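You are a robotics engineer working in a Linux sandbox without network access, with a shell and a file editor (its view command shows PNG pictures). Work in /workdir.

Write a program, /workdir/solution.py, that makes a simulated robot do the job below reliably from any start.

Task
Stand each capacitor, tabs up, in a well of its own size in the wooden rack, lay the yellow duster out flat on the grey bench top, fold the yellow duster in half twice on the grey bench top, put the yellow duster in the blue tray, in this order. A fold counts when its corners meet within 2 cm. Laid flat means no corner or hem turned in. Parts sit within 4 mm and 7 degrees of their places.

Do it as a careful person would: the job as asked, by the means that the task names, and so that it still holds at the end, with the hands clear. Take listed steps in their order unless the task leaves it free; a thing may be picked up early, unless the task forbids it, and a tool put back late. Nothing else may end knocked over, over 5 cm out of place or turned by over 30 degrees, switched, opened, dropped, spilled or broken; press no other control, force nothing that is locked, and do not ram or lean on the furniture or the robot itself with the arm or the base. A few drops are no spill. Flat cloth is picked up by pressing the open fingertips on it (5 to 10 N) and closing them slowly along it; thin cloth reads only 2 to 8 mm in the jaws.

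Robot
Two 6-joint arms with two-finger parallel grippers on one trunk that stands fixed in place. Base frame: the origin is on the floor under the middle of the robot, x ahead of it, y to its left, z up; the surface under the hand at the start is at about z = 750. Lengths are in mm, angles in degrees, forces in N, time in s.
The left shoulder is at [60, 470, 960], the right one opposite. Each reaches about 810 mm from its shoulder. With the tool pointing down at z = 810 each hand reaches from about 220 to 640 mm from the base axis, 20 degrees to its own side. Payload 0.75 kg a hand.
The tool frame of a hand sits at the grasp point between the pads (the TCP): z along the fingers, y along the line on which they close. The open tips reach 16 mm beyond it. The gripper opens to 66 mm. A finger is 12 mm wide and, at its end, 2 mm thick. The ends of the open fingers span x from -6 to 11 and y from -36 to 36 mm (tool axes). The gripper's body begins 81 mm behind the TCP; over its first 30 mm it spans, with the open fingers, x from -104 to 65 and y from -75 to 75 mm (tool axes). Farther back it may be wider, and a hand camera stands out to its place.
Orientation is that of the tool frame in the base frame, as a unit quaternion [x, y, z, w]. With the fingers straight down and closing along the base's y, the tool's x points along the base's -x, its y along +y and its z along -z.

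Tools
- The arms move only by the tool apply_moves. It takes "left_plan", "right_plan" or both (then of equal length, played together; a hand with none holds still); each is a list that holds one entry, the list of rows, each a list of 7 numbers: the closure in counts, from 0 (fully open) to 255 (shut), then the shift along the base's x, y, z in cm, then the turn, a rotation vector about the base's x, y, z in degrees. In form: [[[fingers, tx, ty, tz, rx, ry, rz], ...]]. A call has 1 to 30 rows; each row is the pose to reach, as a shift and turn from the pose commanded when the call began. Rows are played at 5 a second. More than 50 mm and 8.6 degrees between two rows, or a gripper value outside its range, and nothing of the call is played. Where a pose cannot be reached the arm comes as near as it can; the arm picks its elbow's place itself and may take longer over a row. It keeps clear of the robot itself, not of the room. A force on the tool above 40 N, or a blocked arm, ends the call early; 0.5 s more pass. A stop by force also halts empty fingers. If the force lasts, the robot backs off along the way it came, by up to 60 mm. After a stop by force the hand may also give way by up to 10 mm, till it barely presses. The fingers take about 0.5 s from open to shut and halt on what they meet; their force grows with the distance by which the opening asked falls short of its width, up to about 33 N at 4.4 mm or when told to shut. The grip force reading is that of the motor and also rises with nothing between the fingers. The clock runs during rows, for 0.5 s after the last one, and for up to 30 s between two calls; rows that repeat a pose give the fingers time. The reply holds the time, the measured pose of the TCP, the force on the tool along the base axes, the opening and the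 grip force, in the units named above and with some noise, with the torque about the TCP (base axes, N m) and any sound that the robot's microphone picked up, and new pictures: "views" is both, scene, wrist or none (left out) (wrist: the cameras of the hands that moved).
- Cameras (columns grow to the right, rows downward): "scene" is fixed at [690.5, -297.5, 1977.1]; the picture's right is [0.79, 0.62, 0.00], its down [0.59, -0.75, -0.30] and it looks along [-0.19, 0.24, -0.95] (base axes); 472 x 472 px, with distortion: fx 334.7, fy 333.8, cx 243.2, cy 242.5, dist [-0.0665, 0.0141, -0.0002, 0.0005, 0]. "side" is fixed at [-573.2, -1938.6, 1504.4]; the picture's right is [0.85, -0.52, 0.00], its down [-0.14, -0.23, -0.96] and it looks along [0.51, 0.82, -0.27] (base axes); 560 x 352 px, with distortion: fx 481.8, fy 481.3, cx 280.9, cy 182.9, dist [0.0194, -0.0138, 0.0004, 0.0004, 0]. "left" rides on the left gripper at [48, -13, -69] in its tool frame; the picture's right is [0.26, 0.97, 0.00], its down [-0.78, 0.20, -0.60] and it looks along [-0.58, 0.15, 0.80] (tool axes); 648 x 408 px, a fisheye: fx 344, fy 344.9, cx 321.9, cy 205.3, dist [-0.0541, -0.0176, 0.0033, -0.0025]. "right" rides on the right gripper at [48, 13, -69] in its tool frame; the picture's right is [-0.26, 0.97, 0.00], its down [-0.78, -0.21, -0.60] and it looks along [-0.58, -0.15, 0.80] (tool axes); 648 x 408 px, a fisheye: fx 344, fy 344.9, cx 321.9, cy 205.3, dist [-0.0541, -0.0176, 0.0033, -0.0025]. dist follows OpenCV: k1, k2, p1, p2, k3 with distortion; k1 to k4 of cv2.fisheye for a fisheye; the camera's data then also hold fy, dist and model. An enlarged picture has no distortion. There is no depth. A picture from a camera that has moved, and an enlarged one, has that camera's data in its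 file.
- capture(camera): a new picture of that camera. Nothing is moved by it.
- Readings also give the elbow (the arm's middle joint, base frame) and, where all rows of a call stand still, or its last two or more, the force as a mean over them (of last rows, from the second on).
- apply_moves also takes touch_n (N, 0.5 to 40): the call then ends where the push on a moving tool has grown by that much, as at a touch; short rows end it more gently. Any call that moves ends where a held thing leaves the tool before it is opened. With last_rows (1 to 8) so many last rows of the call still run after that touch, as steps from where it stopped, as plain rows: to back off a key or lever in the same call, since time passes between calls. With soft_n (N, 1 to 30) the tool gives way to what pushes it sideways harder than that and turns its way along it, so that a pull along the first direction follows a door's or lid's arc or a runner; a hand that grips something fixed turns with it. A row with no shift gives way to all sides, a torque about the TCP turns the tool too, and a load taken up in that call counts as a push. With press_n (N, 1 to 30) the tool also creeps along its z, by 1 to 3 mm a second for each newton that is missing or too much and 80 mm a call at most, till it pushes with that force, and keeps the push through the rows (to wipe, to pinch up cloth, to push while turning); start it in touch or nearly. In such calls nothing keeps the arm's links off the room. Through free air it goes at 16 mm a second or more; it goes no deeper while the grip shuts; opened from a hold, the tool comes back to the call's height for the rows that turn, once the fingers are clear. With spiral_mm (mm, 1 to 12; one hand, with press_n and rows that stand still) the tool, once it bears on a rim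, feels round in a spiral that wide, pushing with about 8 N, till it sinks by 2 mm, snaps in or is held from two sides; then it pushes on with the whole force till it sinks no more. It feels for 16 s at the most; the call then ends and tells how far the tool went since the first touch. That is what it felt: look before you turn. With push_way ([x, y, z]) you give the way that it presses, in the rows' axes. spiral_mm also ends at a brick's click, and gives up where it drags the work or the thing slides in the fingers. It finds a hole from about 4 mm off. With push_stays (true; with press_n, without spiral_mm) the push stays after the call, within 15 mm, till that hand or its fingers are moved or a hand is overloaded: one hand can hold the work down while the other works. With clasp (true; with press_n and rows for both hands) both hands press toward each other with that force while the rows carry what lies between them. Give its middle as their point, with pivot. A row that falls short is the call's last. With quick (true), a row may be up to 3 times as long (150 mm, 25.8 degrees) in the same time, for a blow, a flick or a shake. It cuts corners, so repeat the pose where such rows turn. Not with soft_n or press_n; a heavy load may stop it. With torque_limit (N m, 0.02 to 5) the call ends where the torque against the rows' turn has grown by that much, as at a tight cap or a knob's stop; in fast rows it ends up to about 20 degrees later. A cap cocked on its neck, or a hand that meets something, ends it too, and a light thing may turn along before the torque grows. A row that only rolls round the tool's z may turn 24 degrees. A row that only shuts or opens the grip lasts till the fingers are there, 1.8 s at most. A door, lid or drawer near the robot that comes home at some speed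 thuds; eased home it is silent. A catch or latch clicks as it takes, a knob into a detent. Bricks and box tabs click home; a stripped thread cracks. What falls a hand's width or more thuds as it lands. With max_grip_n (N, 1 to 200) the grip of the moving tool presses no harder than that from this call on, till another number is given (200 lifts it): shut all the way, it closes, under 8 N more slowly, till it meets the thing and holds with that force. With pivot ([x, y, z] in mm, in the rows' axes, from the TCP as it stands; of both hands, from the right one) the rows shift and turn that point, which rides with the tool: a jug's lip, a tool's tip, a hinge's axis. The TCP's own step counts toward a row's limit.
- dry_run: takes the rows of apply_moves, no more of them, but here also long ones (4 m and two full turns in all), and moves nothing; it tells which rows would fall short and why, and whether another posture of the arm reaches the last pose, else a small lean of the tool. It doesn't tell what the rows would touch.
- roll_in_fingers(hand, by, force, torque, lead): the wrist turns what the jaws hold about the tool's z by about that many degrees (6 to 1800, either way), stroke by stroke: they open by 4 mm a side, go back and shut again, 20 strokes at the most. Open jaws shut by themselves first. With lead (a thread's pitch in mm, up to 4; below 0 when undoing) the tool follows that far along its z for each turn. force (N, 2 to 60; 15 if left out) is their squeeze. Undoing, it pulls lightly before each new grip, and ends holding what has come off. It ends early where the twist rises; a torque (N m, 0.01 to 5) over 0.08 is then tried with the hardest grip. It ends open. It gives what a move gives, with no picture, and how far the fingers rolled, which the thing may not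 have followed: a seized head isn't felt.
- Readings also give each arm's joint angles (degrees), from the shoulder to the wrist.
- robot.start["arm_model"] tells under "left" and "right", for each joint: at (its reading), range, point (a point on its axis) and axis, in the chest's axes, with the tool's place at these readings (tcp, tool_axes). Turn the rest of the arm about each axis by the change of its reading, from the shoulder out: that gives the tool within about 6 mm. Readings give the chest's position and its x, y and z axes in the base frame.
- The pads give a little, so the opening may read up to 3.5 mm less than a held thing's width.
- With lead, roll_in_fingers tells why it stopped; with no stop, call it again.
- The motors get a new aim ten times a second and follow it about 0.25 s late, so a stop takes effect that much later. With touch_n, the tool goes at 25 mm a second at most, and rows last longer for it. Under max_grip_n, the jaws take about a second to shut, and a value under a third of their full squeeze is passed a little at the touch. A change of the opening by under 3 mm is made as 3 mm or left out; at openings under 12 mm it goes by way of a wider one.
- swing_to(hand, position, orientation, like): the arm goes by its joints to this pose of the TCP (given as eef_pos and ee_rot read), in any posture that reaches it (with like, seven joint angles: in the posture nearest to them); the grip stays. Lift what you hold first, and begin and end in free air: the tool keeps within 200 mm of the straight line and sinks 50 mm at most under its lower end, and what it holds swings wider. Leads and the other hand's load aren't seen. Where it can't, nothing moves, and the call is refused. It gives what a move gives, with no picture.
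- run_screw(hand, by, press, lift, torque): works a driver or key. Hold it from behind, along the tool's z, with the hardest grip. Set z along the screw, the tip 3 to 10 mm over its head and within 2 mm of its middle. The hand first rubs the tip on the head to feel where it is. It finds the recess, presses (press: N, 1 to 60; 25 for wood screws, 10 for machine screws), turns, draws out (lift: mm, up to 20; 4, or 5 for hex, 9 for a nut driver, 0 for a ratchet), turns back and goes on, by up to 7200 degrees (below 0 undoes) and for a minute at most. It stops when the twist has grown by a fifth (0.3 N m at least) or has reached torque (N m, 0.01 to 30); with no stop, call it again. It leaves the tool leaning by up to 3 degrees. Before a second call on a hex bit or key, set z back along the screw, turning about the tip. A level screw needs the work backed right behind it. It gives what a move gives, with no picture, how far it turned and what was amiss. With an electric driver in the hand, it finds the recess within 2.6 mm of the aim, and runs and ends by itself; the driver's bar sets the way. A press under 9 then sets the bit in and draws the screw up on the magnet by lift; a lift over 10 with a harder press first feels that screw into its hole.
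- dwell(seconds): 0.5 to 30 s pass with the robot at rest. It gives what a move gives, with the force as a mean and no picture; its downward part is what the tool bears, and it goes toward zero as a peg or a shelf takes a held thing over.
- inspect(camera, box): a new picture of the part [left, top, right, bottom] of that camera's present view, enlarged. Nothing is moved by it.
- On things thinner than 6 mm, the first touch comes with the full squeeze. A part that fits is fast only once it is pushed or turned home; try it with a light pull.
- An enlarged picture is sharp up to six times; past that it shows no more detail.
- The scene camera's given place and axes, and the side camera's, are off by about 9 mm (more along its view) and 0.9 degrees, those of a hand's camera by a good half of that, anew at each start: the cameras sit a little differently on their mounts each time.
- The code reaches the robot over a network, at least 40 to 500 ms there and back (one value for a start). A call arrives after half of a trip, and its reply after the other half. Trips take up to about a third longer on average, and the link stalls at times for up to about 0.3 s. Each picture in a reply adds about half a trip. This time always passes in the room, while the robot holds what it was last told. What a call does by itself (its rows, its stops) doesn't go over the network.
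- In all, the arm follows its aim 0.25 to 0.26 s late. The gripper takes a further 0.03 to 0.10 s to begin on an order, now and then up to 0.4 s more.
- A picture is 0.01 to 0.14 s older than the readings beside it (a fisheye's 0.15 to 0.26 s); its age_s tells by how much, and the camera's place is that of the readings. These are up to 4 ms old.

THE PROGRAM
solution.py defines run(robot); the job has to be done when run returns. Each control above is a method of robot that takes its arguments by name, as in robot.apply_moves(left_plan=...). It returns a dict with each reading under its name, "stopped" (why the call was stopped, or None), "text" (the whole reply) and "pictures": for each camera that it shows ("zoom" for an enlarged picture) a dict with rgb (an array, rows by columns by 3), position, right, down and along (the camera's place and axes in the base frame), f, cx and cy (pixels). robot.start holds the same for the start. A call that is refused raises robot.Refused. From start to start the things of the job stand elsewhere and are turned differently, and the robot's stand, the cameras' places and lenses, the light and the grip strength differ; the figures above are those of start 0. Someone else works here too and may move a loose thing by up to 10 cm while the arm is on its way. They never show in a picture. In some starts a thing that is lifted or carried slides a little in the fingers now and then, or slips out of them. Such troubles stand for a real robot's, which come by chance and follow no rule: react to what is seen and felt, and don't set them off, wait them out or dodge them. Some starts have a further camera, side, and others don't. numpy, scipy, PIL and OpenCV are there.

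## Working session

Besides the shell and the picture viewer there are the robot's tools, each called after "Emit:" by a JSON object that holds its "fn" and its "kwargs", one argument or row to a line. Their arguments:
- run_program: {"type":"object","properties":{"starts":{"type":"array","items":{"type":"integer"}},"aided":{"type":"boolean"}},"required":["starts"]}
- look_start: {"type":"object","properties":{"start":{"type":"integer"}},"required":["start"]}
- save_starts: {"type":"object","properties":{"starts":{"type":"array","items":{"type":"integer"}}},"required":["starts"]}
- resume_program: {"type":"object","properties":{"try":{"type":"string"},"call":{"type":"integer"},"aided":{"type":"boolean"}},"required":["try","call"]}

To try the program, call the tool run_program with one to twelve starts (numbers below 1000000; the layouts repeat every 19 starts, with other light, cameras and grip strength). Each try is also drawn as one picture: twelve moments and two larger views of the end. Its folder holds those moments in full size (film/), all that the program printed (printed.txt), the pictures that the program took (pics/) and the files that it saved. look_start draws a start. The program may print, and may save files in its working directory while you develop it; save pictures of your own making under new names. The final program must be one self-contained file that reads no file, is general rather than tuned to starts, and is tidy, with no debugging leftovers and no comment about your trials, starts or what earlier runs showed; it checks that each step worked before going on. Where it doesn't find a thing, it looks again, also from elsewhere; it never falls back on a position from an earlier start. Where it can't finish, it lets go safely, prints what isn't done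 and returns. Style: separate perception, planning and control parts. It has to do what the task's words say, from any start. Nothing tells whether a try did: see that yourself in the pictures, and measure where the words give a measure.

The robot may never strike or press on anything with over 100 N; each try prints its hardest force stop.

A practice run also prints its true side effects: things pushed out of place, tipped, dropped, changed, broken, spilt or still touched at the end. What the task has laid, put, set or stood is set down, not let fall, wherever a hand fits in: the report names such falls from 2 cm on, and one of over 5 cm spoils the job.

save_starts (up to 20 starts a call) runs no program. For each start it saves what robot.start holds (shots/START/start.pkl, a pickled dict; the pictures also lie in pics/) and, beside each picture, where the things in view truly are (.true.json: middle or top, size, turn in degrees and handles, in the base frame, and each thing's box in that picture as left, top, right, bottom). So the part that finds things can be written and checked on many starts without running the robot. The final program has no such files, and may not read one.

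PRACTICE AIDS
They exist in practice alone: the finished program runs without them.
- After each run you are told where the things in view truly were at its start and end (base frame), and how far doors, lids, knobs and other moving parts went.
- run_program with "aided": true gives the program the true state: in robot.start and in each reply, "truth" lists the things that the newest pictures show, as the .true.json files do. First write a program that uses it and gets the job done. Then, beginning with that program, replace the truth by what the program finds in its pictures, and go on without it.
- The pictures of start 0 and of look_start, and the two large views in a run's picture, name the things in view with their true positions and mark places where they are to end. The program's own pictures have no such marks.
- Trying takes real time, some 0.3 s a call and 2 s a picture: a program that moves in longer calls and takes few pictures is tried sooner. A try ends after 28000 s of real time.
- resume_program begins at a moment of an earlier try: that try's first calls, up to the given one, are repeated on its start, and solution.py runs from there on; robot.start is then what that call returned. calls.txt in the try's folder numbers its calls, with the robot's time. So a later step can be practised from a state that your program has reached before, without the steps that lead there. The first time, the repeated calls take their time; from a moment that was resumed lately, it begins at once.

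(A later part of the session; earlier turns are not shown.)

```bash
cd /workdir && cat src/gb_duster_plans.py
```

```text
# ======================================================================================================
# Planning: handling the duster
# ======================================================================================================

PLEAT_OPENING, PLEAT_TAIL, PLEAT_DEPTH = 44.0, 10.0, 13.0   # of a pinch at a corner: its width, and its distance from the edges
EDGE_SPAN = DUSTER_SIZE[1] - 2 * (PLEAT_TAIL + PLEAT_OPENING) + 6   # between two such pinches on a short edge


def tip_pose(point, axes):
    return make_pose(np.asarray(point, float) - axes @ TIP, axes)


def degrees_of(vector):
    return float(np.degrees(bearing(vector)))


def hands_gap(first, second, opening=20.0):
    """How near two hands come to each other."""
    points = hand_points(opening)
    return cKDTree(carry(first, points)).query(carry(second, points))[0].min()


def within_reach(model, point, axes):
    """The pose with the fingertips at `point` that is tilted outward from these axes as little as the arm needs, or None."""
    outward = unit(at_height(point - model.chain.shoulder, 0.0))
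    for tilt in np.radians(np.arange(0, 76, 3)):
        pose = tip_pose(point, turn(tilt * np.cross(outward, UP)) @ axes)
        if ease_of(model, pose) > 8:
            return pose
    return None


def carrying_pose(room, arm, point, yaw, lean, tilt=0.0):
    """A pose with the fingertips at `point` or, if something is in the way there, above it; `tilt` swings them to the left."""
    axes = turn(np.radians(tilt) * heading(np.radians(yaw))) @ tool_axes(yaw, lean)
    for rise in np.arange(0.0, 160.0, 4.0):
        pose = within_reach(arm.model, point + rise * UP, axes)
        if pose is not None and room.clearance(pose, 10.0) > 5:
            return pose
    raise Trouble(f'the {arm.side} hand does not get to {np.round(point)}')


def finely(stops, spacing=45.0):
    """Rows of numbers that begin with a point, with more put in so that the points are `spacing` apart at most."""
    stops = np.array(stops, float)
    rows = [stops[:1]]
    for first, second in zip(stops, stops[1:]):
        rows.append(np.linspace(first, second, int(np.linalg.norm((second - first)[..., :3], axis=-1).max() / spacing) + 2)[1:])
    return np.concatenate(rows)


def single_route(room, arm, stops):
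    """Poses through stops of x, y, z of the fingertips, yaw and lean."""
    return [carrying_pose(room, arm, stop[:3], *stop[3:]) for stop in finely(stops)]


def pair_routes(room, arms, stops):
    """Routes for two hands through stops that each hold x, y, z, yaw, lean and perhaps tilt for both; the hands lean apart as needed."""
    routes = {arm: [] for arm in arms}
    for stop in finely(stops):
        across = np.cross(UP, unit(at_height(stop[1, :3] - stop[0, :3], 0.0)))
        for spread in np.radians(np.arange(0, 41, 4)):
            poses = [carrying_pose(room, arm, each[:3], *each[3:]) for arm, each in zip(arms, stop)]
            poses = [within_reach(arm.model, carry(pose, TIP), turn(way * spread * across) @ pose[:3, :3])
                     for arm, pose, way in zip(arms, poses, (-1, 1))]
            if all(pose is not None for pose in poses) and hands_gap(*poses) > 16:
                break
        else:
            raise Trouble('the hands would meet')
        for arm, pose in zip(arms, poses):
            routes[arm].append(pose)
    return routes


def abreast(x, y, z, lean, yaw=0.0):
    """A stop for the left and the right hand that hold a short edge across `yaw`."""
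    left = EDGE_SPAN / 2 * heading(np.radians(yaw + 90))
    return [np.r_[(x, y, z) + way * left, yaw - 12 * way, lean] for way in (1, -1)]


def joint_route(arm, start, end, count=10):
    """Poses from one near the present pose to another, along which the joints turn evenly."""
    joints = [arm.model.joints_for(start, arm.joints), arm.model.joints_for(end)]
    if joints[0] is None or joints[1] is None:
        raise Trouble(f'the {arm.side} arm does not reach {np.round(end[:3, 3])}')
    return [arm.model.tool(each) for each in np.linspace(*joints, count + 1)[1:]]


@dataclass(eq=False)
class Touch:
    """How a hand comes down on the duster; its fingers close across `yaw`, and it slides by `slide` while it presses."""
    arm: object
    point: np.ndarray
    yaw: float
    lean: float = 0.0
    opening: float = PLEAT_OPENING
    slide: np.ndarray = field(default_factory=lambda: np.zeros(3))
    level: float = CLOTH_Z

    def pose(self, height=0.0, share=0.0):
        axes = tool_axes(self.yaw, self.lean)
        lower_edge = TIP + (5 * np.clip(self.lean / 10, -1, 1), 0, 0)
        return make_pose(at_height(self.point + share * self.slide, self.level + height) - axes @ lower_edge, axes)

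    def hover(self):
        pose = self.pose(20) @ make_pose((0, 0, -40))
        return within_reach(self.arm.model, carry(pose, TIP), pose[:3, :3])

    def possible(self, room, ease):
        return (all(ease_of(self.arm.model, self.pose(15, share)) > ease for share in (0, 1))
                and all(room.clearance(self.pose(0, share), self.opening) > 3 for share in (0, 0.7))
                and self.hover() is not None and room.clearance(self.hover(), self.opening) > 3)


def fitted(room, touch, play=0.0, least=-40.0):
    """The possible touch that is most like this one in its lean and, within `play` degrees, in its yaw; or None."""
    if room.in_tray(touch.point):
        room, touch = room.with_open_tray(), replace(touch, level=CLOTH_Z + TRAY_FLOOR_Z - BENCH_Z)
    ways = itertools.product(np.arange(-play, play + 1, 8.0), np.arange(-84.0, 85.0, 3.0), (9.0, 3.0))
    for yaw, lean, ease in sorted(ways, key=lambda way: abs(way[0]) + abs(way[1]) - 2 * way[2]):
        changed = replace(touch, yaw=touch.yaw + yaw, lean=touch.lean + lean)
        if least <= changed.lean < 45 and changed.possible(room, ease):
            return changed
    return None


def corner_touch(arm, point, along, inward):
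    """A pinch at the corner `point` that closes `along` one edge, with the hand facing out over that edge."""
    middle = point + along * (PLEAT_TAIL + PLEAT_OPENING / 2) + inward * PLEAT_DEPTH
    return Touch(arm, middle, degrees_of(-inward), 20.0)


def square_to(along, toward):
    """The level direction at right angles to `along` that points to the side of `toward`."""
    across = np.cross(UP, along)
    return across * np.sign(across @ toward)


def outward_touch(room, arms, corner, side):
    """A pinch at a corner that closes along one of its sides and faces out over it, by the hand of that end; or None."""
    along = corner.sides[side]
    inward = square_to(along, corner.inward)
    arm = arms[0] if np.cross(along, inward)[2] < 0 else arms[1]
    return fitted(room, corner_touch(arm, corner.point, along, inward), 24, least=-10.0)


def any_touch(room, arms, point, opening, yaws=()):
    """A pinch at a point by whichever hand gets there best, with one of these yaws if any are given; or None."""
    touches = []
    for arm in arms:
        natural = degrees_of(point - arm.model.chain.shoulder)
        for yaw in yaws or natural + np.array([0, 40, -40, 90, -90]):
            touch = fitted(room, Touch(arm, point, yaw, 5.0, opening))
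            if touch is not None:
                touches.append((abs(touch.lean) + 0.15 * abs(np.degrees(wrapped(np.radians(yaw - natural)))), touch))
    return min(touches, key=lambda each: each[0], default=(0, None))[1]


def lane(room):
    """The near end and the middle line of the strip between the tray and the rack on which the duster is handled."""
    right = carry(room.tray, box_corners(TRAY_SIZE))[:, 1].max()
    left = carry(room.rack, box_corners(RACK_SIZE))[:, 1].min()
    near = max(room.bench[0, 3] - BENCH_SIZE[0] / 2, STAND_FRONT + 58)
    return near, min(right + DUSTER_SIZE[1] / 2 + 18, (right + left) / 2)


def hanging_pose(room, arm):
    """Where a hand holds the duster high enough for the other one to take its lowest corner."""
    return tip_pose((395.0, lane(room)[1] + 25 * (arm.sign - 0.6), 1380.0), tool_axes(-70 * arm.sign, 85))


LOWEST_LEVEL_Z = 925.0                       # a level hand at this height has its camera above the capacitors
LEVEL_YAWS = (95.0, 122.0, 66.0)


def level_hand(arm, point, distance=0.0, yaw=LEVEL_YAWS[0]):
    """A hand that points across the bench from its own side, at a point so far ahead of its TCP."""
    return make_pose(at_height(point, max(point[2], LOWEST_LEVEL_Z)), tool_axes(-yaw * arm.sign, 88)) @ make_pose((0, 0, -distance))


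def workable(room, arm, *poses):
    return all(ease_of(arm.model, pose) > 4 and room.clearance(pose) > 4 for pose in poses)


def side_views(room, arm, point):
    """Poses from which a level hand sees `point` from different sides."""
    poses = []
    for yaw in sorted(LEVEL_YAWS):
        ways = itertools.product(np.linspace(yaw, LEVEL_YAWS[0], 6), (175, 150))
        poses += [next((pose for pose in (level_hand(arm, point, far, way) for way, far in ways) if workable(room, arm, pose)), None)]
    poses = [pose for pose in poses if pose is not None]
    if len(poses) < 2:
        raise Trouble(f'the {arm.side} hand cannot look round the hanging duster')
    return poses


def lowest_grips(room, arm, silhouettes, tip):
    """Where and with which yaw a level hand can grip the lowest tip of the duster; the narrowest way comes first."""
    middle, grips = place_above_tip(silhouettes, tip, max(tip[2] + 19, LOWEST_LEVEL_Z)), []
    for silhouette in silhouettes:
        ends = silhouette.section(middle)
        point = middle + (np.ptp(ends) < 58) * ends.mean() * silhouette.left
        for yaw in np.linspace(abs(degrees_of(middle - silhouette.origin)), LEVEL_YAWS[0], 5):
            if workable(room, arm, level_hand(arm, point, 100, yaw), level_hand(arm, point, -5, yaw)):
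                grips.append((max(np.ptp(ends), 35.0) + 0.1 * abs(yaw - LEVEL_YAWS[0]), point, yaw))
                break
    return [grip[1:] for grip in sorted(grips, key=lambda grip: grip[0])]


def first_touch(room, arms, footprint):
    """How to take up a duster that lies anyhow: at a corner if one shows, else at an outlying part."""
    for corner in footprint.corners():
        along = corner.sides[np.argmax(np.abs(corner.sides[:, 1]))]
        wish = corner_touch(None, corner.point, along, square_to(along, corner.inward))
        touch = any_touch(room, arms, wish.point + 4 * corner.inward, 40.0, (wish.yaw, wish.yaw - 180))
        if corner.likeness > 0.25 and touch is not None:
            return touch
    points = footprint.points[::97]
    inner = points[footprint.value(footprint.depth(), points) > 14]
    reach = flat_distance(inner, footprint.points.mean(0)) - np.maximum(0.0, inner[:, 0] - 480)
    for point in inner[np.argsort(-reach)][::4]:
        touch = any_touch(room, arms, point, 54.0)
        if touch is not None:
            return touch
    raise Trouble('the duster is out of reach')


def apex_touch(room, arms, footprint, keeper):
    """With the duster laid out from its diagonal: a pinch at one of its two tips; or None.

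    It is the tip that a short edge joins to the keeper's corner, or with no keeper the one that lies on top.
    """
    tips = []
    for arm, corner, side in itertools.product(arms, footprint.corners(), (0, 1)):
        way, short, long = at_height(arm.tip - corner.point, 0.0), corner.sides[side], corner.sides[1 - side]
        if corner.likeness > 0.4 and 170 < np.linalg.norm(way) < 305 and unit(way) @ short > 0.93:
            touch = outward_touch(room, arms, corner, side)
            if touch is not None and touch.arm is not arm:
                tips.append((3 * (arm is keeper) + footprint.follows(corner.point + 55 * short + 150 * long, long), touch))
    return max(tips, key=lambda tip: tip[0], default=(0, None))[1]


def far_corner_touches(room, arms, footprint):
    """Pinches at the two corners of a short edge that lies across, on the far side of the duster; or None."""
    corners = [corner for corner in footprint.corners() if corner.true]
    for left, right in itertools.permutations(corners, 2):
        along = unit(right.point - left.point)
        inward = np.cross(along, UP)
        if (-45 < flat_distance(left.point, right.point) - DUSTER_SIZE[1] < 12 and inward[0] < -0.6
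                and min(left.inward @ unit(inward + along), right.inward @ unit(inward - along)) > 0.9):
            touches = [fitted(room, replace(corner_touch(arm, corner.point, way, inward), yaw=degrees_of(-inward) - 12 * arm.sign,
                                            lean=32.0, slide=way * PLEAT_OPENING / 2), 24)
                       for arm, corner, way in zip(arms, (left, right), (along, -along))]
            if all(touches) and hands_gap(*(touch.pose(0, 1) for touch in touches)) > 12:
                return touches
    return None


def pair_fitted(room, choices, play):
    """The first of several choices of two touches that both hands can make at once."""
    for choice in choices:
        touches = [fitted(room, touch, play) for touch in choice]
        if all(touches) and min(hands_gap(*(touch.pose(0, share) for touch in touches)) for share in (0, 1)) > 12:
            return touches
    raise Trouble('the hands do not get to their places on the duster')


def far_edge_touches(room, arms):
    """Where the pleats on a short edge are set down and opened, as far out as the duster's length needs."""
    near, middle = lane(room)
    return pair_fitted(room, ([Touch(arm, np.array([near + x, middle + arm.sign * (EDGE_SPAN / 2 - 3), CLOTH_Z]), -12.0 * arm.sign, 36.0,
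                                     slide=np.array([4, arm.sign * 0.75 * PLEAT_OPENING, 0])) for arm in arms]
                              for x in range(372, 280, -12)), 24)


def smoothing_touches(room, arms, footprint):
    """Strokes near the far corners of the open duster that draw it smooth, and wholly onto the bench."""
    near, middle = lane(room)
    points = footprint.points
    far, aside = np.percentile(points[:, 0], 99), np.median(points[:, 1])
    shift = np.array([np.clip(near + 12 - np.percentile(points[:, 0], 0.3), 14, 70), np.clip(middle - aside, -30, 30), 0])
    return pair_fitted(room, ([Touch(arm, np.array([far - back, aside + arm.sign * (DUSTER_SIZE[1] / 2 - inset), CLOTH_Z]),
                                     -24.0 * arm.sign, 28.0, 40.0, shift + (0, 12 * arm.sign, 0)) for arm in arms]
                              for back in (30, 50, 75, 100) for inset in (32, 52)), 24)


def first_fold_touches(room, arms, footprint):
    """Pinches at the middles of the long edges."""
    right, left = footprint.halving_points(footprint.frame()[0][:3, 0], (13, 13))
    yaw = degrees_of(left - right)
    return pair_fitted(room, ([Touch(arms[0], left, yaw - 180, 12.0, 47.0), Touch(arms[1], right, yaw, lean, 47.0)]
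                              for lean in (12.0, 24.0)), 0)


def second_fold_touches(room, arms, footprint):
    """Pinches through both layers, at the middle of the first crease and at that of the open edge."""
    far, near = footprint.halving_points(footprint.frame()[0][:3, 1], (17, 7.5))
    yaw = degrees_of(far - near)
    return pair_fitted(room, ([Touch(arms[0], far, yaw, 3.0, 60.0), Touch(arms[1], near, yaw, lean, 48.0)]
                              for lean in (22.0, 26.0, 30.0, 34.0)), 0)


def crease_routes(room, touches, travel, path, slack=0.0):
    """Routes for the hands that hold a crease which is to be laid down in the direction `travel`.

    A stop of the path has x, y and z of the crease's middle, how far each hand's fingers are tilted back, and the share
    of their lean that the hands keep.
    """
    between = carry(touches[0].pose(), TIP) - carry(touches[1].pose(), TIP)
    along = square_to(travel, between)
    half, swing = (np.linalg.norm(between) - slack) / 2 * along, np.degrees(wrapped(bearing(along) - bearing(between)))
    backs = [-np.sign(heading(np.radians(touch.yaw + 90)) @ travel) for touch in touches]
    stops = [[np.r_[stop[:3] + way * half, touch.yaw + swing, touch.lean * stop[5], back * tilt]
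              for touch, way, back, tilt in zip(touches, (1, -1), backs, stop[3:5])] for stop in np.array(path, float)]
    return pair_routes(room, [touch.arm for touch in touches], stops)


FIRST_HANG_X = 248.0
# Ahead of the place where the halves hang: x, z, and the tilt of the fingers. The hems touch down at a low angle.
FIRST_LAY = ((0, 951, 35), (22, 940, 58), (50, 921, 58), (80, 894, 58), (175, 800, 35), (207, 770, 22), (215, 765, 20))
# To the left of the lane's middle: y, z, the tilts of both hands, and the share of their lean.
SECOND_LAY = ((120, 910, 0, 30, 1), (120, 907, 5, 42, 0.45), (120, 905, 10, 55, 0), (105, 875, 10, 58, 0), (65, 840, 5, 58, 0),
              (12, 800, 0, 55, 0), (-22, 774, 0, 50, 0), (-30, 768, 0, 48, 0))


def first_fold_routes(room, touches):
    """The routes that lift the duster till its halves hang together, and those that lay them down away from the robot."""
    x, y = (touches[0].point[0] + touches[1].point[0]) / 2, lane(room)[1]
    rise = ((x, 790, 0), (x - 10, 860, 0), (x - 60, 950, 0), (FIRST_HANG_X, FIRST_LAY[0][1], 0))
    lay = np.array(FIRST_LAY) + (FIRST_HANG_X, 0, 0)
    return [crease_routes(room, touches, AHEAD, [(x, y, z, tilt, tilt, 1) for x, z, tilt in path]) for path in (rise, lay)]


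def second_fold_routes(room, touches):
    """The same for the halved duster, which is laid down toward the tray."""
    x, y, _ = (touches[0].point + touches[1].point) / 2
    lay = [(x, lane(room)[1] + aside, *rest) for aside, *rest in SECOND_LAY]
    rise = [(x, y, 790, 0, 0, 1), (x, y + 5, 830, 0, 5, 1), (x, y + 30, 915, 0, 15, 1), *lay[:3]]
    return [crease_routes(room, touches, RIGHTWARD, path, slack=3.0) for path in (rise, lay[2:])]


def crease_touches(room, arms, footprint):
    """The right hand's grip round the middle of the folded duster's right edge."""
    pose, _ = footprint.frame()
    point = footprint.chord(pose[:3, 3], pose[:3, 1])[0] + 11 * pose[:3, 1]
    touch = fitted(room, Touch(arms[1], point, degrees_of(pose[:3, 0]), 5.0, 30.0))
    if touch is None:
        raise Trouble('the folded duster is out of reach')
    return [touch]


def tray_route(room, touch):
    """The way on which the folded duster is drawn by its right edge over the tray's rim, and let down inside."""
    turned = wrapped(yaw_of(room.tray), np.pi / 2)
    half = np.abs(carry(level_pose(0, 0, 0, yaw_of(room.tray) - turned), TRAY_SIZE / 2))[1]
    tray = level_pose(*room.tray[:2, 3], 0.0, turned)
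    way = np.array([(-10, half + 25, 815), (0, half - 25, 815), (0, 30, 790), (0, -75, 768)])
    way = way[min(3, np.sum(way[:, 1] > carry(inverse(tray), touch.point)[1] - 20)):]
    start = np.r_[at_height(touch.point, touch.level + 37) + (10, -20, 0), touch.yaw, 5]
    return single_route(room.with_open_tray(), touch.arm, [start] + [np.r_[carry(tray, stop), np.degrees(turned), 5] for stop in way])
```

```bash
cd /workdir && cat src/e_duster.py dev_m5.py
```

```text
# ======================================================================================================
# Perception: the duster
# ======================================================================================================

def stripe_colour(rgb):
    return ramp(-shares(rgb)[0], -0.8, -0.6)


def cloth_pattern(rgb):
    return np.stack([cloth_colour(rgb), cloth_colour(rgb) * stripe_colour(rgb)], -1)


@dataclass(eq=False)
class Corner:
    """A corner of the duster's outline."""
    point: np.ndarray
    sides: np.ndarray                        # the two directions that lead away from it
    likeness: float                          # of the pattern to that at a true corner
    blunt: float                             # how much of its tip is missing

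    @property
    def inward(self):
        return unit(self.sides.sum(0))

    @property
    def true(self):
        return self.likeness > 0.6


class Footprint:
    """The duster as it lies on a level, from pictures and their masks; each picture fills in what those before it hide."""

    def __init__(self, pictures, grid):
        self.grid, self.seen = grid, np.zeros(grid.points.shape[:2], bool)
        self.rgb = np.full(grid.points.shape, GREY, np.float32)
        for view, hidden in pictures:
            new = (view.sample(grid.points, ~hidden) > 0.99) & ~self.seen
            self.rgb[new] = view.sample(grid.points, smooth(view.rgb, 0.5))[new]
            self.seen |= new
        cloth = cv2.morphologyEx((cloth_colour(self.rgb) > 0.5).astype(np.uint8), cv2.MORPH_OPEN, np.ones((3, 3)))
        contours = [each for each in cv2.findContours(cloth, cv2.RETR_EXTERNAL, cv2.CHAIN_APPROX_NONE)[0]
                    if cv2.contourArea(each) * grid.step ** 2 > 600 and self._yellow_within(each)]
        self.cloth = cv2.drawContours(np.zeros_like(cloth), contours, -1, 1, cv2.FILLED) > 0
        self.outlines = [grid.point(each[:, 0]) for each in contours]

    def _yellow_within(self, contour):
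        inside = cv2.drawContours(np.zeros(self.seen.shape, np.uint8), [contour], -1, 1, cv2.FILLED) > 0
        return np.mean(blueness(self.rgb[inside]) < -0.42) > 0.2

    @property
    def points(self):
        return self.grid.points[self.cloth]

    @property
    def area(self):
        return self.cloth.sum() * self.grid.step ** 2

    def value(self, image, points):
        return values_at(image, self.grid.cell(points), 0.0)

    def depth(self):
        """How far each cell lies inside the outline."""
        return cv2.distanceTransform(self.cloth.astype(np.uint8), cv2.DIST_L2, 3) * self.grid.step

    def unseen_border(self):
        """Points of the outline at which the duster may go on out of sight."""
        points = np.vstack(self.outlines + [np.zeros((0, 3))])
        return points[self.value(cv2.erode(self.seen.astype(np.uint8), np.ones((5, 5)), borderValue=0), points) < 0.5]

    def _likeness(self, point, sides):
        u, v = np.meshgrid(np.arange(2.0, 64.0), np.arange(2.0, 64.0))
        points = point + u[..., None] * sides[0] + v[..., None] * sides[1]
        shown = self.value(self.cloth, points) > 0.99
        if shown.mean() < 0.6:
            return 0.0
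        stripes = self.value(stripe_colour(self.rgb), points)[shown]
        patterns = [smooth(((u + a) % CHECK < STRIPE) | ((v + b) % CHECK < STRIPE), 2.0)[shown]
                    for a, b in itertools.product((0, STRIPE), repeat=2)]
        return max(unit(stripes - stripes.mean()) @ unit(pattern - pattern.mean()) for pattern in patterns)

    def _corner_at(self, line, index):
        reach = np.linalg.norm(line - line[index], axis=1)
        arms = []
        for way in (-1, 1):
            run = (index + way * np.arange(min(len(line), int(60 / self.grid.step)))) % len(line)
            run = run[:np.argmax(np.r_[reach[run], np.inf] > 32)]
            points = line[run[reach[run] > 6]]
            if len(points) < 8:
                return None
            _, spread, axes = np.linalg.svd(points - points.mean(0), full_matrices=False)
            if spread[1] > 1.3 * np.sqrt(len(points)) or self.value(self.seen, points + 3 * unit(line[index] - line.mean(0))).mean() < 0.6:
                return None
            arms.append((points.mean(0), axes[0] * np.sign(axes[0] @ (points.mean(0) - line[index]))))
        (first, first_way), (second, second_way) = arms
        if abs(first_way @ second_way) > 0.45:
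            return None
        sides = np.array([first_way, second_way])
        point = first + first_way * np.linalg.solve((sides * [[1], [-1]]).T[:2], (second - first)[:2])[0]
        blunt = flat_distance(line, point).min()
        if blunt > 9 or self.value(self.cloth, (point + 15 * sides.sum(0))[None])[0] < 0.5:
            return None
        return Corner(point, sides, self._likeness(point, sides), blunt)

    def corners(self):
        """The outline's square corners, the truest first."""
        found, span = [], int(20 / self.grid.step)
        for line in self.outlines:
            sharpness = np.sum(unit(np.roll(line, span, 0) - line) * unit(np.roll(line, -span, 0) - line), 1)
            for index in np.argsort(-sharpness):
                if sharpness[index] < -0.6:
                    break
                if sharpness[index] >= sharpness.take(np.arange(index - span // 2, index + span // 2), mode='wrap').max():
                    corner = self._corner_at(line, index)
                    if corner is not None and all(flat_distance(corner.point, other.point) > 10 for other in found):
                        found.append(corner)
        return sorted(found, key=lambda corner: -corner.likeness)

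    def rectangle(self, size, tolerance):
        """Four points round the outline, if that is a whole rectangle of this size, its long side first; else None."""
        corners = [corner.point for corner in self.corners() if corner.blunt < 0.55 * tolerance]
        for points in itertools.combinations(corners, 4):
            points = np.array(sorted(points, key=lambda point: bearing(point - np.mean(points, 0))))
            points = np.roll(points, int(flat_distance(points[0], points[1]) < flat_distance(points[1], points[2])), 0)
            lengths = flat_distance(points, np.roll(points, -1, 0))
            sides = outline(points, 4, 0)[0]
            if (np.abs(lengths - np.tile(size, 2)).max() < tolerance
                    and cKDTree(np.vstack(self.outlines)).query(sides)[0].max() < tolerance):
                return points
        return None

    def frame(self):
        """The pose and the size of the least rectangle round the duster; its x is the side that points most ahead."""
        (x, y), size, angle = cv2.minAreaRect(self.points[:, :2].astype(np.float32))
        pose = level_pose(x, y, self.grid.pose[2, 3], wrapped(np.radians(angle), np.pi / 2))
        return pose, np.ptp(carry(inverse(pose), self.points), axis=0)[:2]

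    def chord(self, point, way):
        """The two points at which the line through `point` leaves the duster, the one behind first."""
        strip = Grid(level_pose(*point, bearing(way)), (900, 16), 1.0)
        along = strip.local[0, self.value(self.cloth, strip.points).mean(0) > 0.5, 0]
        if len(along) == 0:
            raise Trouble('the duster is not whole in the picture')
        return point + np.outer(along[[0, -1]], way)

    def halving_points(self, way, insets):
        """The line that halves the duster across `way`: its points this far inside the right edge and the left one."""
        across = np.cross(UP, way)
        ends = self.chord(self.frame()[0][:3, 3], across)
        return [self.chord(end + (inset + 10) * inward, way).mean(0) - 10 * inward
                for end, inset, inward in zip(ends, insets, (across, -across))]

    def follows(self, point, way):
        """How well the stripes round `point` run along and across `way`, from -1 to 1."""
        patch = Grid(level_pose(*point, bearing(way)), (70, 70), 1.0)
        across, along = np.gradient(smooth(self.value(stripe_colour(self.rgb), patch.points), 1.5))
        slopes = along + 1j * across
        return np.cos(np.angle(np.sum(slopes ** 4 / (np.abs(slopes) ** 2 + 1e-9))))

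    def drift(self, view, hidden, point, window):
        """By how much a close view shows the duster shifted near `point`; None if it shows something else there."""
        near, wide = (Grid(make_pose(at_height(point, self.grid.pose[2, 3])), (size, size), 1.0) for size in (window, window + 30))
        shown = (view.sample(near.points, ~hidden) > 0.99).astype(np.float32)
        known = smooth(cloth_pattern(self.value(self.rgb, wide.points)), 1.2)
        seen = smooth(cloth_pattern(view.sample(near.points, smooth(view.rgb, 1.0))), 1.2)
        costs = cv2.matchTemplate(known, seen, cv2.TM_SQDIFF, mask=shown) / max(shown.sum(), 1.0)
        cost, _, cell, _ = cv2.minMaxLoc(costs)
        shift = np.r_[wide.half - near.half - cell, 0.0]
        return shift if cost < 0.07 and np.abs(shift).max() < 14 else None


class Silhouette:
    """The duster that hangs from `top`, as a camera beside its lower end sees it."""

    def __init__(self, view, hidden, top):
        warmth = -blueness(smooth(view.rgb, 0.8))
        parts, _ = ndimage.label((warmth > np.clip(np.median(warmth), -0.05, 0.08) + 0.16) & ~hidden)
        self.origin, self.rays = view.position, view.rays(np.argwhere(parts)[:, ::-1])
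        self.way = unit(at_height(top - self.origin, 0.0))
        self.left = np.cross(UP, self.way)
        aside, up = self._passing(top)
        labels, below = parts[parts > 0], (np.abs(aside) < 90) & (up > -400) & (up < 0)
        if below.sum() < 200:
            raise Trouble('the hanging duster is not in sight')
        self.rays = self.rays[labels == np.bincount(labels[below]).argmax()]

    def _passing(self, point):
        """How far to the left of `point`, and how far above it, each ray passes."""
        spots = self.origin - point + self.rays * (self.way @ (point - self.origin) / np.maximum(self.rays @ self.way, 0.05))[:, None]
        return spots @ self.left, spots[:, 2]

    def tips(self, near):
        """The rays to the few lowest tips of the outline."""
        aside, up = self._passing(near)
        order = np.argsort(up)
        rim = order[np.unique(np.round(aside[order] / 3), return_index=True)[1]]
        tips = rim[up[rim] == ndimage.minimum_filter1d(up[rim], 9)]
        return self.rays[tips[np.argsort(up[tips])[:4]]]

    def section(self, point):
        """How far to the left of `point` the nearest part at its height begins and ends."""
        aside, up = self._passing(point)
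        aside = np.sort(aside[np.abs(up) < np.abs(up).min() + 5])
        run = min(np.split(aside, np.flatnonzero(np.diff(aside) > 4) + 1), key=lambda run: np.abs(run).min())
        return run[[0, -1]]


def lowest_tip(silhouettes, top):
    """The lowest point on which several silhouettes agree."""
    origins = np.array([each.origin for each in silhouettes])
    tips = [crossing(origins, np.array(rays)) for rays in itertools.product(*(each.tips(top) for each in silhouettes))]
    return min(tips, key=lambda tip: tip[0][2] + 8 * max(0.0, tip[1] - 3) + 2 * max(0.0, flat_distance(tip[0], top) - 110))[0]


def place_above_tip(silhouettes, tip, height):
    """A point of the hanging duster at this height, as near to its lowest tip as there is room for the fingers."""
    point, sides, asides = at_height(tip, height), np.array([each.left for each in silhouettes]), []
    for each in silhouettes:
        ends = each.section(point)
        asides.append(np.clip(np.clip(0, *ends) + np.array([-18, 18]), *ends).mean())
    return point + np.linalg.solve(sides.T @ sides + 0.1 * np.eye(3), sides.T @ asides)


def lies_flat(footprint):
    """Whether the duster lies open with its length ahead, and with no corner or hem turned in."""
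    points = footprint.rectangle(DUSTER_SIZE, 10)
    return points is not None and abs(unit(points[1] - points[0])[0]) > 0.96


def has_size(footprint, least, most):
    size = footprint.frame()[1]
    return bool(np.all((size > least) & (size < most))) and footprint.area > 0.8 * np.prod(least)


def lies_halved(footprint):
    """A layer that lies askew makes the outline larger, and a hem that is turned in makes it smaller."""
    return has_size(footprint, DUSTER_SIZE / (2, 1) - 7, DUSTER_SIZE / (2, 1) + (18, 12))


def lies_quartered(footprint, play=0.0):
    return has_size(footprint, DUSTER_SIZE / 2 - 12 - play, DUSTER_SIZE / 2 + (22, 16) + play)
def ticket():
    for i in range(100):
        try: os.close(os.open('/tmp/ticket_%d'%i,os.O_CREAT|os.O_EXCL)); return i
        except FileExistsError: pass
def test(row,depth,op,F,lean,rows=8):
    fp=look_at_duster(rig,room); c=tc()
    a,b=sorted(c[2:],key=lambda p:p[1]); y=a[1]+row*12.25 if row<12 else b[1]-(24-row)*12.25 if row>12 else (a[1]+b[1])/2
    x=fp.chord(np.array([380,y,CLOTH_Z]),AHEAD)[0][0]+depth
    t=Touch(R,np.array([x,y,CLOTH_Z]),0.,lean,op); aim(rig,[t],fp)
    press_on(rig,[t],F); ops=np.linspace(op,0,rows+1)[1:,None]
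    for _ in range(4):
        ops=ops[min(len(ops)-1,np.sum(ops[:,0]>R.opening-2)):]
        if not slide_along(rig,[t],[1]*len(ops),F,ops)['stopped']: break
    o0=R.opening
    for f in (2,-1): slide_along(rig,[t],[1]*3,f)
    rig.go(R,t.pose(12),speed=30,free=False); o1=R.opening; c1=tc(True)
    try: rig.go(R,t.pose(60),speed=80,free=False)
    except Trouble as e: print('  ',e)
    c2=tc(True); rig.look(R); d=np.linalg.norm(c2-c1,axis=1)
    print('TEST row',row,'depth',depth,'op',op,'F',F,'lean',lean,'| top longer',I(c[[0,1],0]-c[[3,2],0]),'lat',I(c[[3,2],1]-c[[0,1],1]),'| read',o0,o1,R.opening,'| gather',I(np.linalg.norm(c1-c,axis=1)),'lift',I(d))
    rig.go(R,t.pose(15),speed=80,free=False); t.opening=66.; open_pleats(rig,[t]); rig.go(R,shifted(high_pose(R,R.pose,930),(0,-250,0)),speed=260)
V=[[(12,15,48.,9,20.),(5,15,48.,13,20.),(19,15,48.,9,4.)],
   [(12,15,60.,12,20.),(5,24,48.,9,20.),(19,15,36.,9,20.)]]
def run(robot):
    k=ticket(); begin(robot,'066_start13/folded'); gauge()
    for v in V[k]: test(*v)
```

```bash
cd /workdir && cat dev_m0.py; ls -d */ | tr '\n' ' '
```

```text
def begin(robot,path):
    global SPY,rig,room,L,R,E
    rig,E=load_state(robot,'/workdir/runs/'+path+'.pkl'); SPY=rig.robot; room=E['room']; L,R=rig.arms
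    for a in rig.arms: a.guessed=getattr(a,'guessed',False)
    return rig
def gauge():
    if 'T' not in E:
        rig.overview(); rk=SPY.truth['wooden capacitor rack']; tr=SPY.truth['blue tray']
        a=np.array(rk['centre'][:2])-tr['centre'][:2]; b=room.rack[:2,3]-room.tray[:2,3]
        dy=bearing(b)-bearing(a); E['T']=level_pose(*room.rack[:2,3],0,dy)@inverse(level_pose(*rk['centre'][:2],0,0)); print('gauge',pose_change(E['T']))
    return E['T']
def tc(new=False):
    if new: SPY.capture(camera='scene')
    return carry(E['T'],np.array(SPY.truth['yellow duster']['own_corners']))
def I(x): return np.round(np.asarray(x,float)).astype(int).tolist()
def hands(): return f"L{I(L.tip)} {L.opening} R{I(R.tip)} {R.opening}"
def save(name): save_state(rig,name,**E)
def snap(tag):
    near,mid=lane(room); rig.overview(at_height(np.array([near+190,mid])+circle(290,8)[0][:,:2],750.)); print('   *',tag,'call',SPY.before+len(SPY.log),I(tc()),hands())
def tstr(t): return None if t is None else f"{t.arm.side} {I(t.point[:2])} yaw {t.yaw:.0f} lean {t.lean:.0f}"
FMT.update(look_at_duster=lambda r,a:f"area {r.area/1e3:.1f} frame {I(r.frame()[1])} "+' '.join(f"{I(c.point[:2])}/{c.likeness:.2f}/{c.blunt:.0f}" for c in r.corners())+f" truth {I(tc())} spread {spread(tc())}",
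  first_touch=lambda r,a:tstr(r),apex_touch=lambda r,a:tstr(r),far_corner_touches=lambda r,a:r and [tstr(t) for t in r],
  lowest_grips=lambda r,a:[(I(p),y) for p,y in r],lowest_tip=lambda r,a:f"{I(r)} truth {I(tc()[tc()[:,2].argmin()])}",
  first_fold_touches=lambda r,a:[tstr(t) for t in r],second_fold_touches=lambda r,a:[tstr(t) for t in r],crease_touches=lambda r,a:tstr(r[0]),lies_flat=lambda r,a:r,lies_halved=lambda r,a:r,lies_quartered=lambda r,a:r,
  aim=lambda r,a:(r,[tstr(t) for t in a[1]]),follow_furniture=lambda r,a:(I(a[1].tray[:2,3]),I(a[1].rack[:2,3])))
for n in 'pinch_up hang_up take_lowest_corner hold_level raise_edge lay_away put_down open_pleats drag'.split(): FMT[n]=lambda r,a:hands()
_drift=Footprint.drift
def drift(s,*a):
    k=cv2.minMaxLoc; got=[]
    def m(c): got.append(k(c)[0]); return k(c)
    cv2.minMaxLoc=m
    try: r=_drift(s,*a)
    finally: cv2.minMaxLoc=k
    print('    drift',r,'cost %.3f'%got[0]); return r
Footprint.drift=drift
trace(*[n for n in FMT if n in globals()])

def spread(c): return round(max(np.linalg.norm(a-b) for a in c for b in c))
def hs(tag,ref=None):
    c=tc(True); t=np.zeros(3) if ref is None else ref.tip; d=c-t
    print('   #',tag,'x',I(d[:,0]),'y',I(d[:,1]),'z',I(d[:,2]),'spread',spread(c),L.opening,R.opening,'top',SPY.truth['yellow duster'].get('top',''))

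def after(n,fn):
    f=globals()[n]
    def g(*a,**k):
        r=f(*a,**k); fn(n,r,a); return r
    globals()[n]=g
NSAVE=[0]
def keep(n,r,a): NSAVE[0]+=1; save(f'{NSAVE[0]:02d}_{n}')
for n in ('lay_out_flat','fold_away','fold_rightward','take_by_short_edge'): after(n,keep)

class Stop(BaseException): pass
_print=print; NT=[0,2]
def print(*a,**k):
    _print(*a,**k)
    if str(a[0]).startswith(('Taking','Laying')):
        NT[0]+=1
        if NT[0]>=NT[1]: raise Stop()
```

```bash
cd /workdir && cat dev_m1.py; cat dev_common.py; cat lg.sh; for r in 068 069 071 074 075 076 078; do echo "== $r"; ./lg.sh $r 200 | grep -v "^ *call" | tail -12; done
```

```text
def run(robot):
    begin(robot,'012_start13/racked'); gauge()
    for n in ('hold_level','raise_edge'): after(n,lambda n,r,a:snap(n))
    try: fold_and_stow(rig,room)
    except (Trouble,Stop) as e: print('GAVE UP',e)
    hs('END')
import pickle, time, os
np.set_printoptions(precision=2,suppress=True,linewidth=200,sign=' ')
class Spy:
    """Wraps the robot: keeps the newest truth and a log of calls."""
    def __init__(s,robot): s.r=robot; s.start=robot.start; s.Refused=robot.Refused; s.truth={}; s.before=0; s.log=[]; s.last=robot.start; s.t=0; s.note(robot.start)
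    def note(s,r):
        for t in r.get('truth') or []:
            if 'capacitor' in t['name'] and 'rack' not in t['name']: continue
            s.truth[t['name']]=t
        if r.get('truth'): s.all=r['truth']
        s.t=r.get('t',s.t)
    def __getattr__(s,name):
        f=getattr(s.r,name)
        def g(**kw):
            t=time.time(); r=f(**kw); s.note(r); s.last=r
            s.log.append((name,{k:v for k,v in kw.items()},{k:v for k,v in r.items() if k not in('pictures',)},time.time()-t))
            return r
        return g
def save_state(rig,name,**extra):
    r=rig.robot; rig.robot=None
    pickle.dump((rig.__dict__,extra),open(name,'wb')) ; rig.robot=r
def P(p,yaw=0,lean=0,roll=0): return make_pose(p,tool_axes(yaw,lean,roll))
def save_view(v,name): cv2.imwrite(name,np.clip(v.rgb,0,255).astype(np.uint8)[...,::-1])
class _U(pickle.Unpickler):
    def find_class(s,m,n): return globals()[n] if n in globals() and not m.startswith(('numpy','builtins','copyreg','scipy')) else super().find_class(m,n)
class _P(pickle.Pickler):
    def reducer_override(s,o):
        if isinstance(o,type) and globals().get(o.__name__) is o and o.__module__==__name__: return (eval,('__import__("builtins").KLASS["%s"]'%o.__name__,))
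        return NotImplemented
import builtins; builtins.KLASS=globals()
def dump(o,name): _P(open(name,'wb')).dump(o)
def load(name): return pickle.load(open(name,'rb'))
def save_state(rig,name,**extra):
    spy=rig.robot; d=dict(rig.__dict__); d.pop('robot')
    n=getattr(spy,'before',0)+len(spy.log); dump((d,extra,n),name+'.pkl'); print('STATE',name,'call',n,'t',spy.t,'real',round(sum(l[3] for l in spy.log)))
def load_state(robot,name):
    d,extra,n=load(name); rig=Rig.__new__(Rig); rig.__dict__.update(d)
    if robot is not None: rig.robot=Spy(robot); rig.robot.before=n
    return rig,extra
_LOG=[None]
def print(*a,**k):
    if __name__ in('__main__','off') and not os.path.exists('solution.py') or os.getcwd()=='/workdir': return builtins.print(*a,**k)
    if _LOG[0] is None: _LOG[0]=open('log.txt','w')
    builtins.print(*a,**k,file=_LOG[0],flush=True)
FMT={}
def trace(*names):
    for n in names:
        def mk(f,n):
            def g(*a,**k):
                try: r=f(*a,**k)
                except Trouble as e:
                    print(' ',n,'TROUBLE',e,'call',SPY.before+len(SPY.log),'t',SPY.t); raise
                print(' ',n,'call',SPY.before+len(SPY.log),'t',SPY.t,FMT.get(n,lambda r,a:'')(r,a)); return r
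            return g
        globals()[n]=mk(globals()[n],n)
#!/bin/bash
# lg.sh run : compact log
date; cut -c1-${2:-210} runs/$1/log.txt | sed 's/ gf [0-9.]* F \[[^]]*\]//g; s/ stopped None//; s/  */ /g'
== 068
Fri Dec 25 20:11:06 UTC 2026
== 069
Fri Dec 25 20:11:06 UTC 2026
== 071
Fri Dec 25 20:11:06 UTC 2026
== 074
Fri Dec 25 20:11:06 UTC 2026
== 075
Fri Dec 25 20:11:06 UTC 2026
== 076
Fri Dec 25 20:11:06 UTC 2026
== 078
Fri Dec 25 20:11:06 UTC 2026cut: runs/068/log.txt: No such file or directory
cut: runs/069/log.txt: No such file or directory
cut: runs/071/log.txt: No such file or directory
cut: runs/074/log.txt: No such file or directory
cut: runs/075/log.txt: No such file or directory
cut: runs/076/log.txt: No such file or directory
cut: runs/078/log.txt: No such file or directory
```

```bash
cd /workdir && ls runs | tr '\n' ' '; for r in 066 067 068 069 070 071 072 073 074 075 076 077 078; do echo "== $r"; cut -c1-230 runs/${r}_start13/log.txt | sed 's/  */ /g' | grep -iE "pinch|VAR|open edge|hang|fold2|second|# |TEST" | head -9; done
```

```text
002_start0 003_start0 003_start12 004_start0 005_start0 006_start3 007_start2 007_start5 008_start0 009_start0 010_start0 011_start0 011_start1 011_start4 011_start7 012_start0 012_start13 012_start16 012_start4 012_start7 012_start9 013_start11 013_start15 013_start2 013_start6 014_start13 015_start13 016_start13 017_start13 018_start13 019_start13 020_start13 021_start13 022_start13 023_start13 024_start13 025_start13 026_start13 027_start13 028_start13 029_start13 030_start13 031_start13 032_start13 033_start13 034_start13 035_start13 036_start13 037_start13 038_start13 039_start13 040_start13 041_start13 042_start13 043_start13 044_start13 045_start13 046_start13 047_start13 048_start13 049_start13 050_start13 051_start13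 052_start13 053_start13 054_start13 055_start13 056_start13 057_start13 058_start13 059_start13 060_start13 061_start13 062_start13 063_start13 064_start13 065_start13 066_start13 067_start13 068_start13 069_start13 070_start13 071_start13 072_start13 073_start13 074_start13 075_start13 076_start13 077_start13 078_start13 079_start13 080_start13 081_start13 082_start13 == 066
 pinch_up call 417 t 696.1 L[465, 155, 765] 2.4 R[458, -104, 764] 2.2
 # carried x [4, 2, 9, -5] y [-14, 278, 289, -1] z [-185, -174, -161, -183] spread 304 2.4 2.2 top 
 # carried x [-178, -175, -164, -181] y [-15, 279, 290, -4] z [-11, -9, -10, -2] spread 305 2.4 2.2 top 
 second_fold_touches call 426 t 714.0 ['left [461, 20] yaw -1 lean 12', 'right [297, 23] yaw -1 lean 22']
 pinch_up call 435 t 733.4 L[466, 20, 760] 5.9 R[302, 23, 766] 11.3
 # carried x [85, 89, -14, -19] y [-116, -12, 0, -10] z [-152, -145, -121, -113] spread 156 5.9 10.3 top 
 # carried x [87, 85, -11, -7] y [23, 133, 120, 112] z [-16, -5, -16, -16] spread 137 5.9 10.3 top 
 # folded2 x [389, 387, 291, 295] y [16, 127, 112, 104] z [751, 762, 751, 751] spread 137 30.0 30.2 top 
 pinch_up call 453 t 764.6 L[259, 501, 1021] 30.0 R[401, -16, 765] 1.9
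== 067
TEST 1 row 12 stagger 3.9 lateral 10 12 depth 10 op 60 F 9 lean 22
TEST 2 row 18 stagger -1.5 lateral 18 -6 depth 1 op 50 F 7 lean 22
TEST 3 row 6 stagger -4.8 lateral 18 -7 depth 10 op 66 F 9 lean 22
TEST 4 row 15 stagger -2.2 lateral 20 -2 depth 2 op 50 F 5 lean 8
== 068
variant 0
 # hang1 x [0, -1, 1, -6] y [-27, 265, 275, -17] z [-181, -196, -165, -162] spread 302 2.4 2.4 top 
 # hang2 x [-3, -1, 10, -5] y [-3, 11, 11, -11] z [-130, -128, -127, -110] spread 32 3.0 3.5 top 
 # laid2 x [5, 1, 11, 1] y [123, 125, 132, 105] z [-18, -15, -15, -18] spread 29 3.0 3.5 top 
 # FOLD2 x [297, 293, 303, 293] y [116, 118, 125, 98] z [751, 754, 755, 751] spread 29 30.0 30.5 top 
== 069
variant 1
 # hang1 x [6, 18, 23, -9] y [-15, 277, 285, -4] z [-184, -175, -164, -181] spread 301 2.4 2.4 top 
 # hang2 x [95, 114, 40, -5] y [-109, -4, 4, -1] z [-153, -147, -140, -110] spread 153 1.9 1.1 top 
 # laid2 x [72, 117, 29, -2] y [28, 145, 147, 110] z [-16, -16, -16, -16] spread 127 1.9 1.1 top 
 # FOLD2 x [358, 402, 311, 284] y [20, 137, 140, 100] z [751, 751, 751, 751] spread 129 30.0 30.2 top 
== 070
variant 0
 # hang1 x [-2, -2, 12, -2] y [-21, 269, 287, 1] z [-184, -180, -148, -183] spread 310 2.4 2.4 top 
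== 071
variant 1
 # hang1 x [-10, 4, 0, -25] y [-35, 258, 257, -32] z [-168, -180, -182, -161] spread 294 2.4 2.4 top 
 # hang2 x [76, 85, -12, -10] y [-64, 13, 10, -9] z [-155, -153, -117, -129] spread 121 3.5 2.2 top 
 # laid2 x [76, 100, 6, 10] y [81, 154, 126, 125] z [-15, 5, -15, -15] spread 100 3.2 2.2 top 
 # FOLD2 x [373, 395, 304, 307] y [72, 145, 116, 116] z [751, 769, 751, 751] spread 97 30.2 30.2 top 
== 072
variant 0
== 073
variant 1
== 074
variant 0
 # hang1 x [7, 1, 2, -3] y [-19, 273, 275, -16] z [-200, -195, -164, -166] spread 296 2.4 2.2 top 
 # hang2 x [6, 13, -16, -2] y [19, 18, 41, -20] z [-135, -124, -110, -129] spread 65 3.8 4.9 top 
 # laid2 x [-21, 23, -8, 18] y [125, 126, 127, 94] z [4, -6, 14, -14] spread 53 3.8 4.9 top 
 # FOLD2 x [283, 326, 296, 321] y [115, 116, 117, 84] z [770, 759, 779, 751] spread 53 29.7 29.7 top 
== 075
variant 1
 # hang1 x [-2, -9, -6, -9] y [-15, 274, 278, -14] z [-201, -194, -163, -166] spread 295 2.4 2.4 top 
 # hang2 x [12, 11, -15, -3] y [8, 8, 31, -27] z [-136, -126, -116, -128] spread 60 5.4 6.5 top 
 # laid2 x [32, 25, -10, 1] y [129, 131, 129, 118] z [-14, -13, -14, -17] spread 42 5.4 6.5 top 
 # FOLD2 x [337, 330, 295, 306] y [121, 123, 121, 109] z [754, 756, 754, 751] spread 42 30.5 30.5 top 
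== 076
variant 2
 # hang1 x [8, 15, 17, -1] y [-20, 271, 269, -21] z [-199, -194, -164, -163] spread 294 1.9 2.2 top 
 # hang2 x [-13, -7, -3, 7] y [5, 2, 23, -20] z [-131, -128, -114, -130] spread 47 3.5 7.3 top 
 # laid2 x [-23, -18, 2, 8] y [124, 128, 128, 122] z [-13, -13, -3, -15] spread 31 3.5 7.3 top 
 # FOLD2 x [272, 277, 298, 304] y [116, 120, 121, 114] z [752, 752, 762, 751] spread 32 30.5 30.2 top 
== 077
variant 0
 # hang1 x [-1, -1, 0, -7] y [-31, 262, 274, -18] z [-181, -198, -165, -165] spread 305 2.4 2.4 top 
== 078
variant 1
 # hang1 x [-5, -2, -4, -10] y [-16, 273, 277, -15] z [-183, -178, -181, -182] spread 293 2.4 2.4 top 
 # hang2 x [-10, -9, -19, -11] y [-7, 12, 13, -15] z [-133, -125, -117, -129] spread 31 5.4 4.6 top 
 # laid2 x [-4, -8, -14, -5] y [129, 130, 128, 121] z [-16, -15, -12, -17] spread 12 5.4 4.6 top 
 # FOLD2 x [290, 286, 280, 289] y [120, 121, 119, 112] z [752, 753, 756, 751] spread 12 30.5 30.5 top 
```

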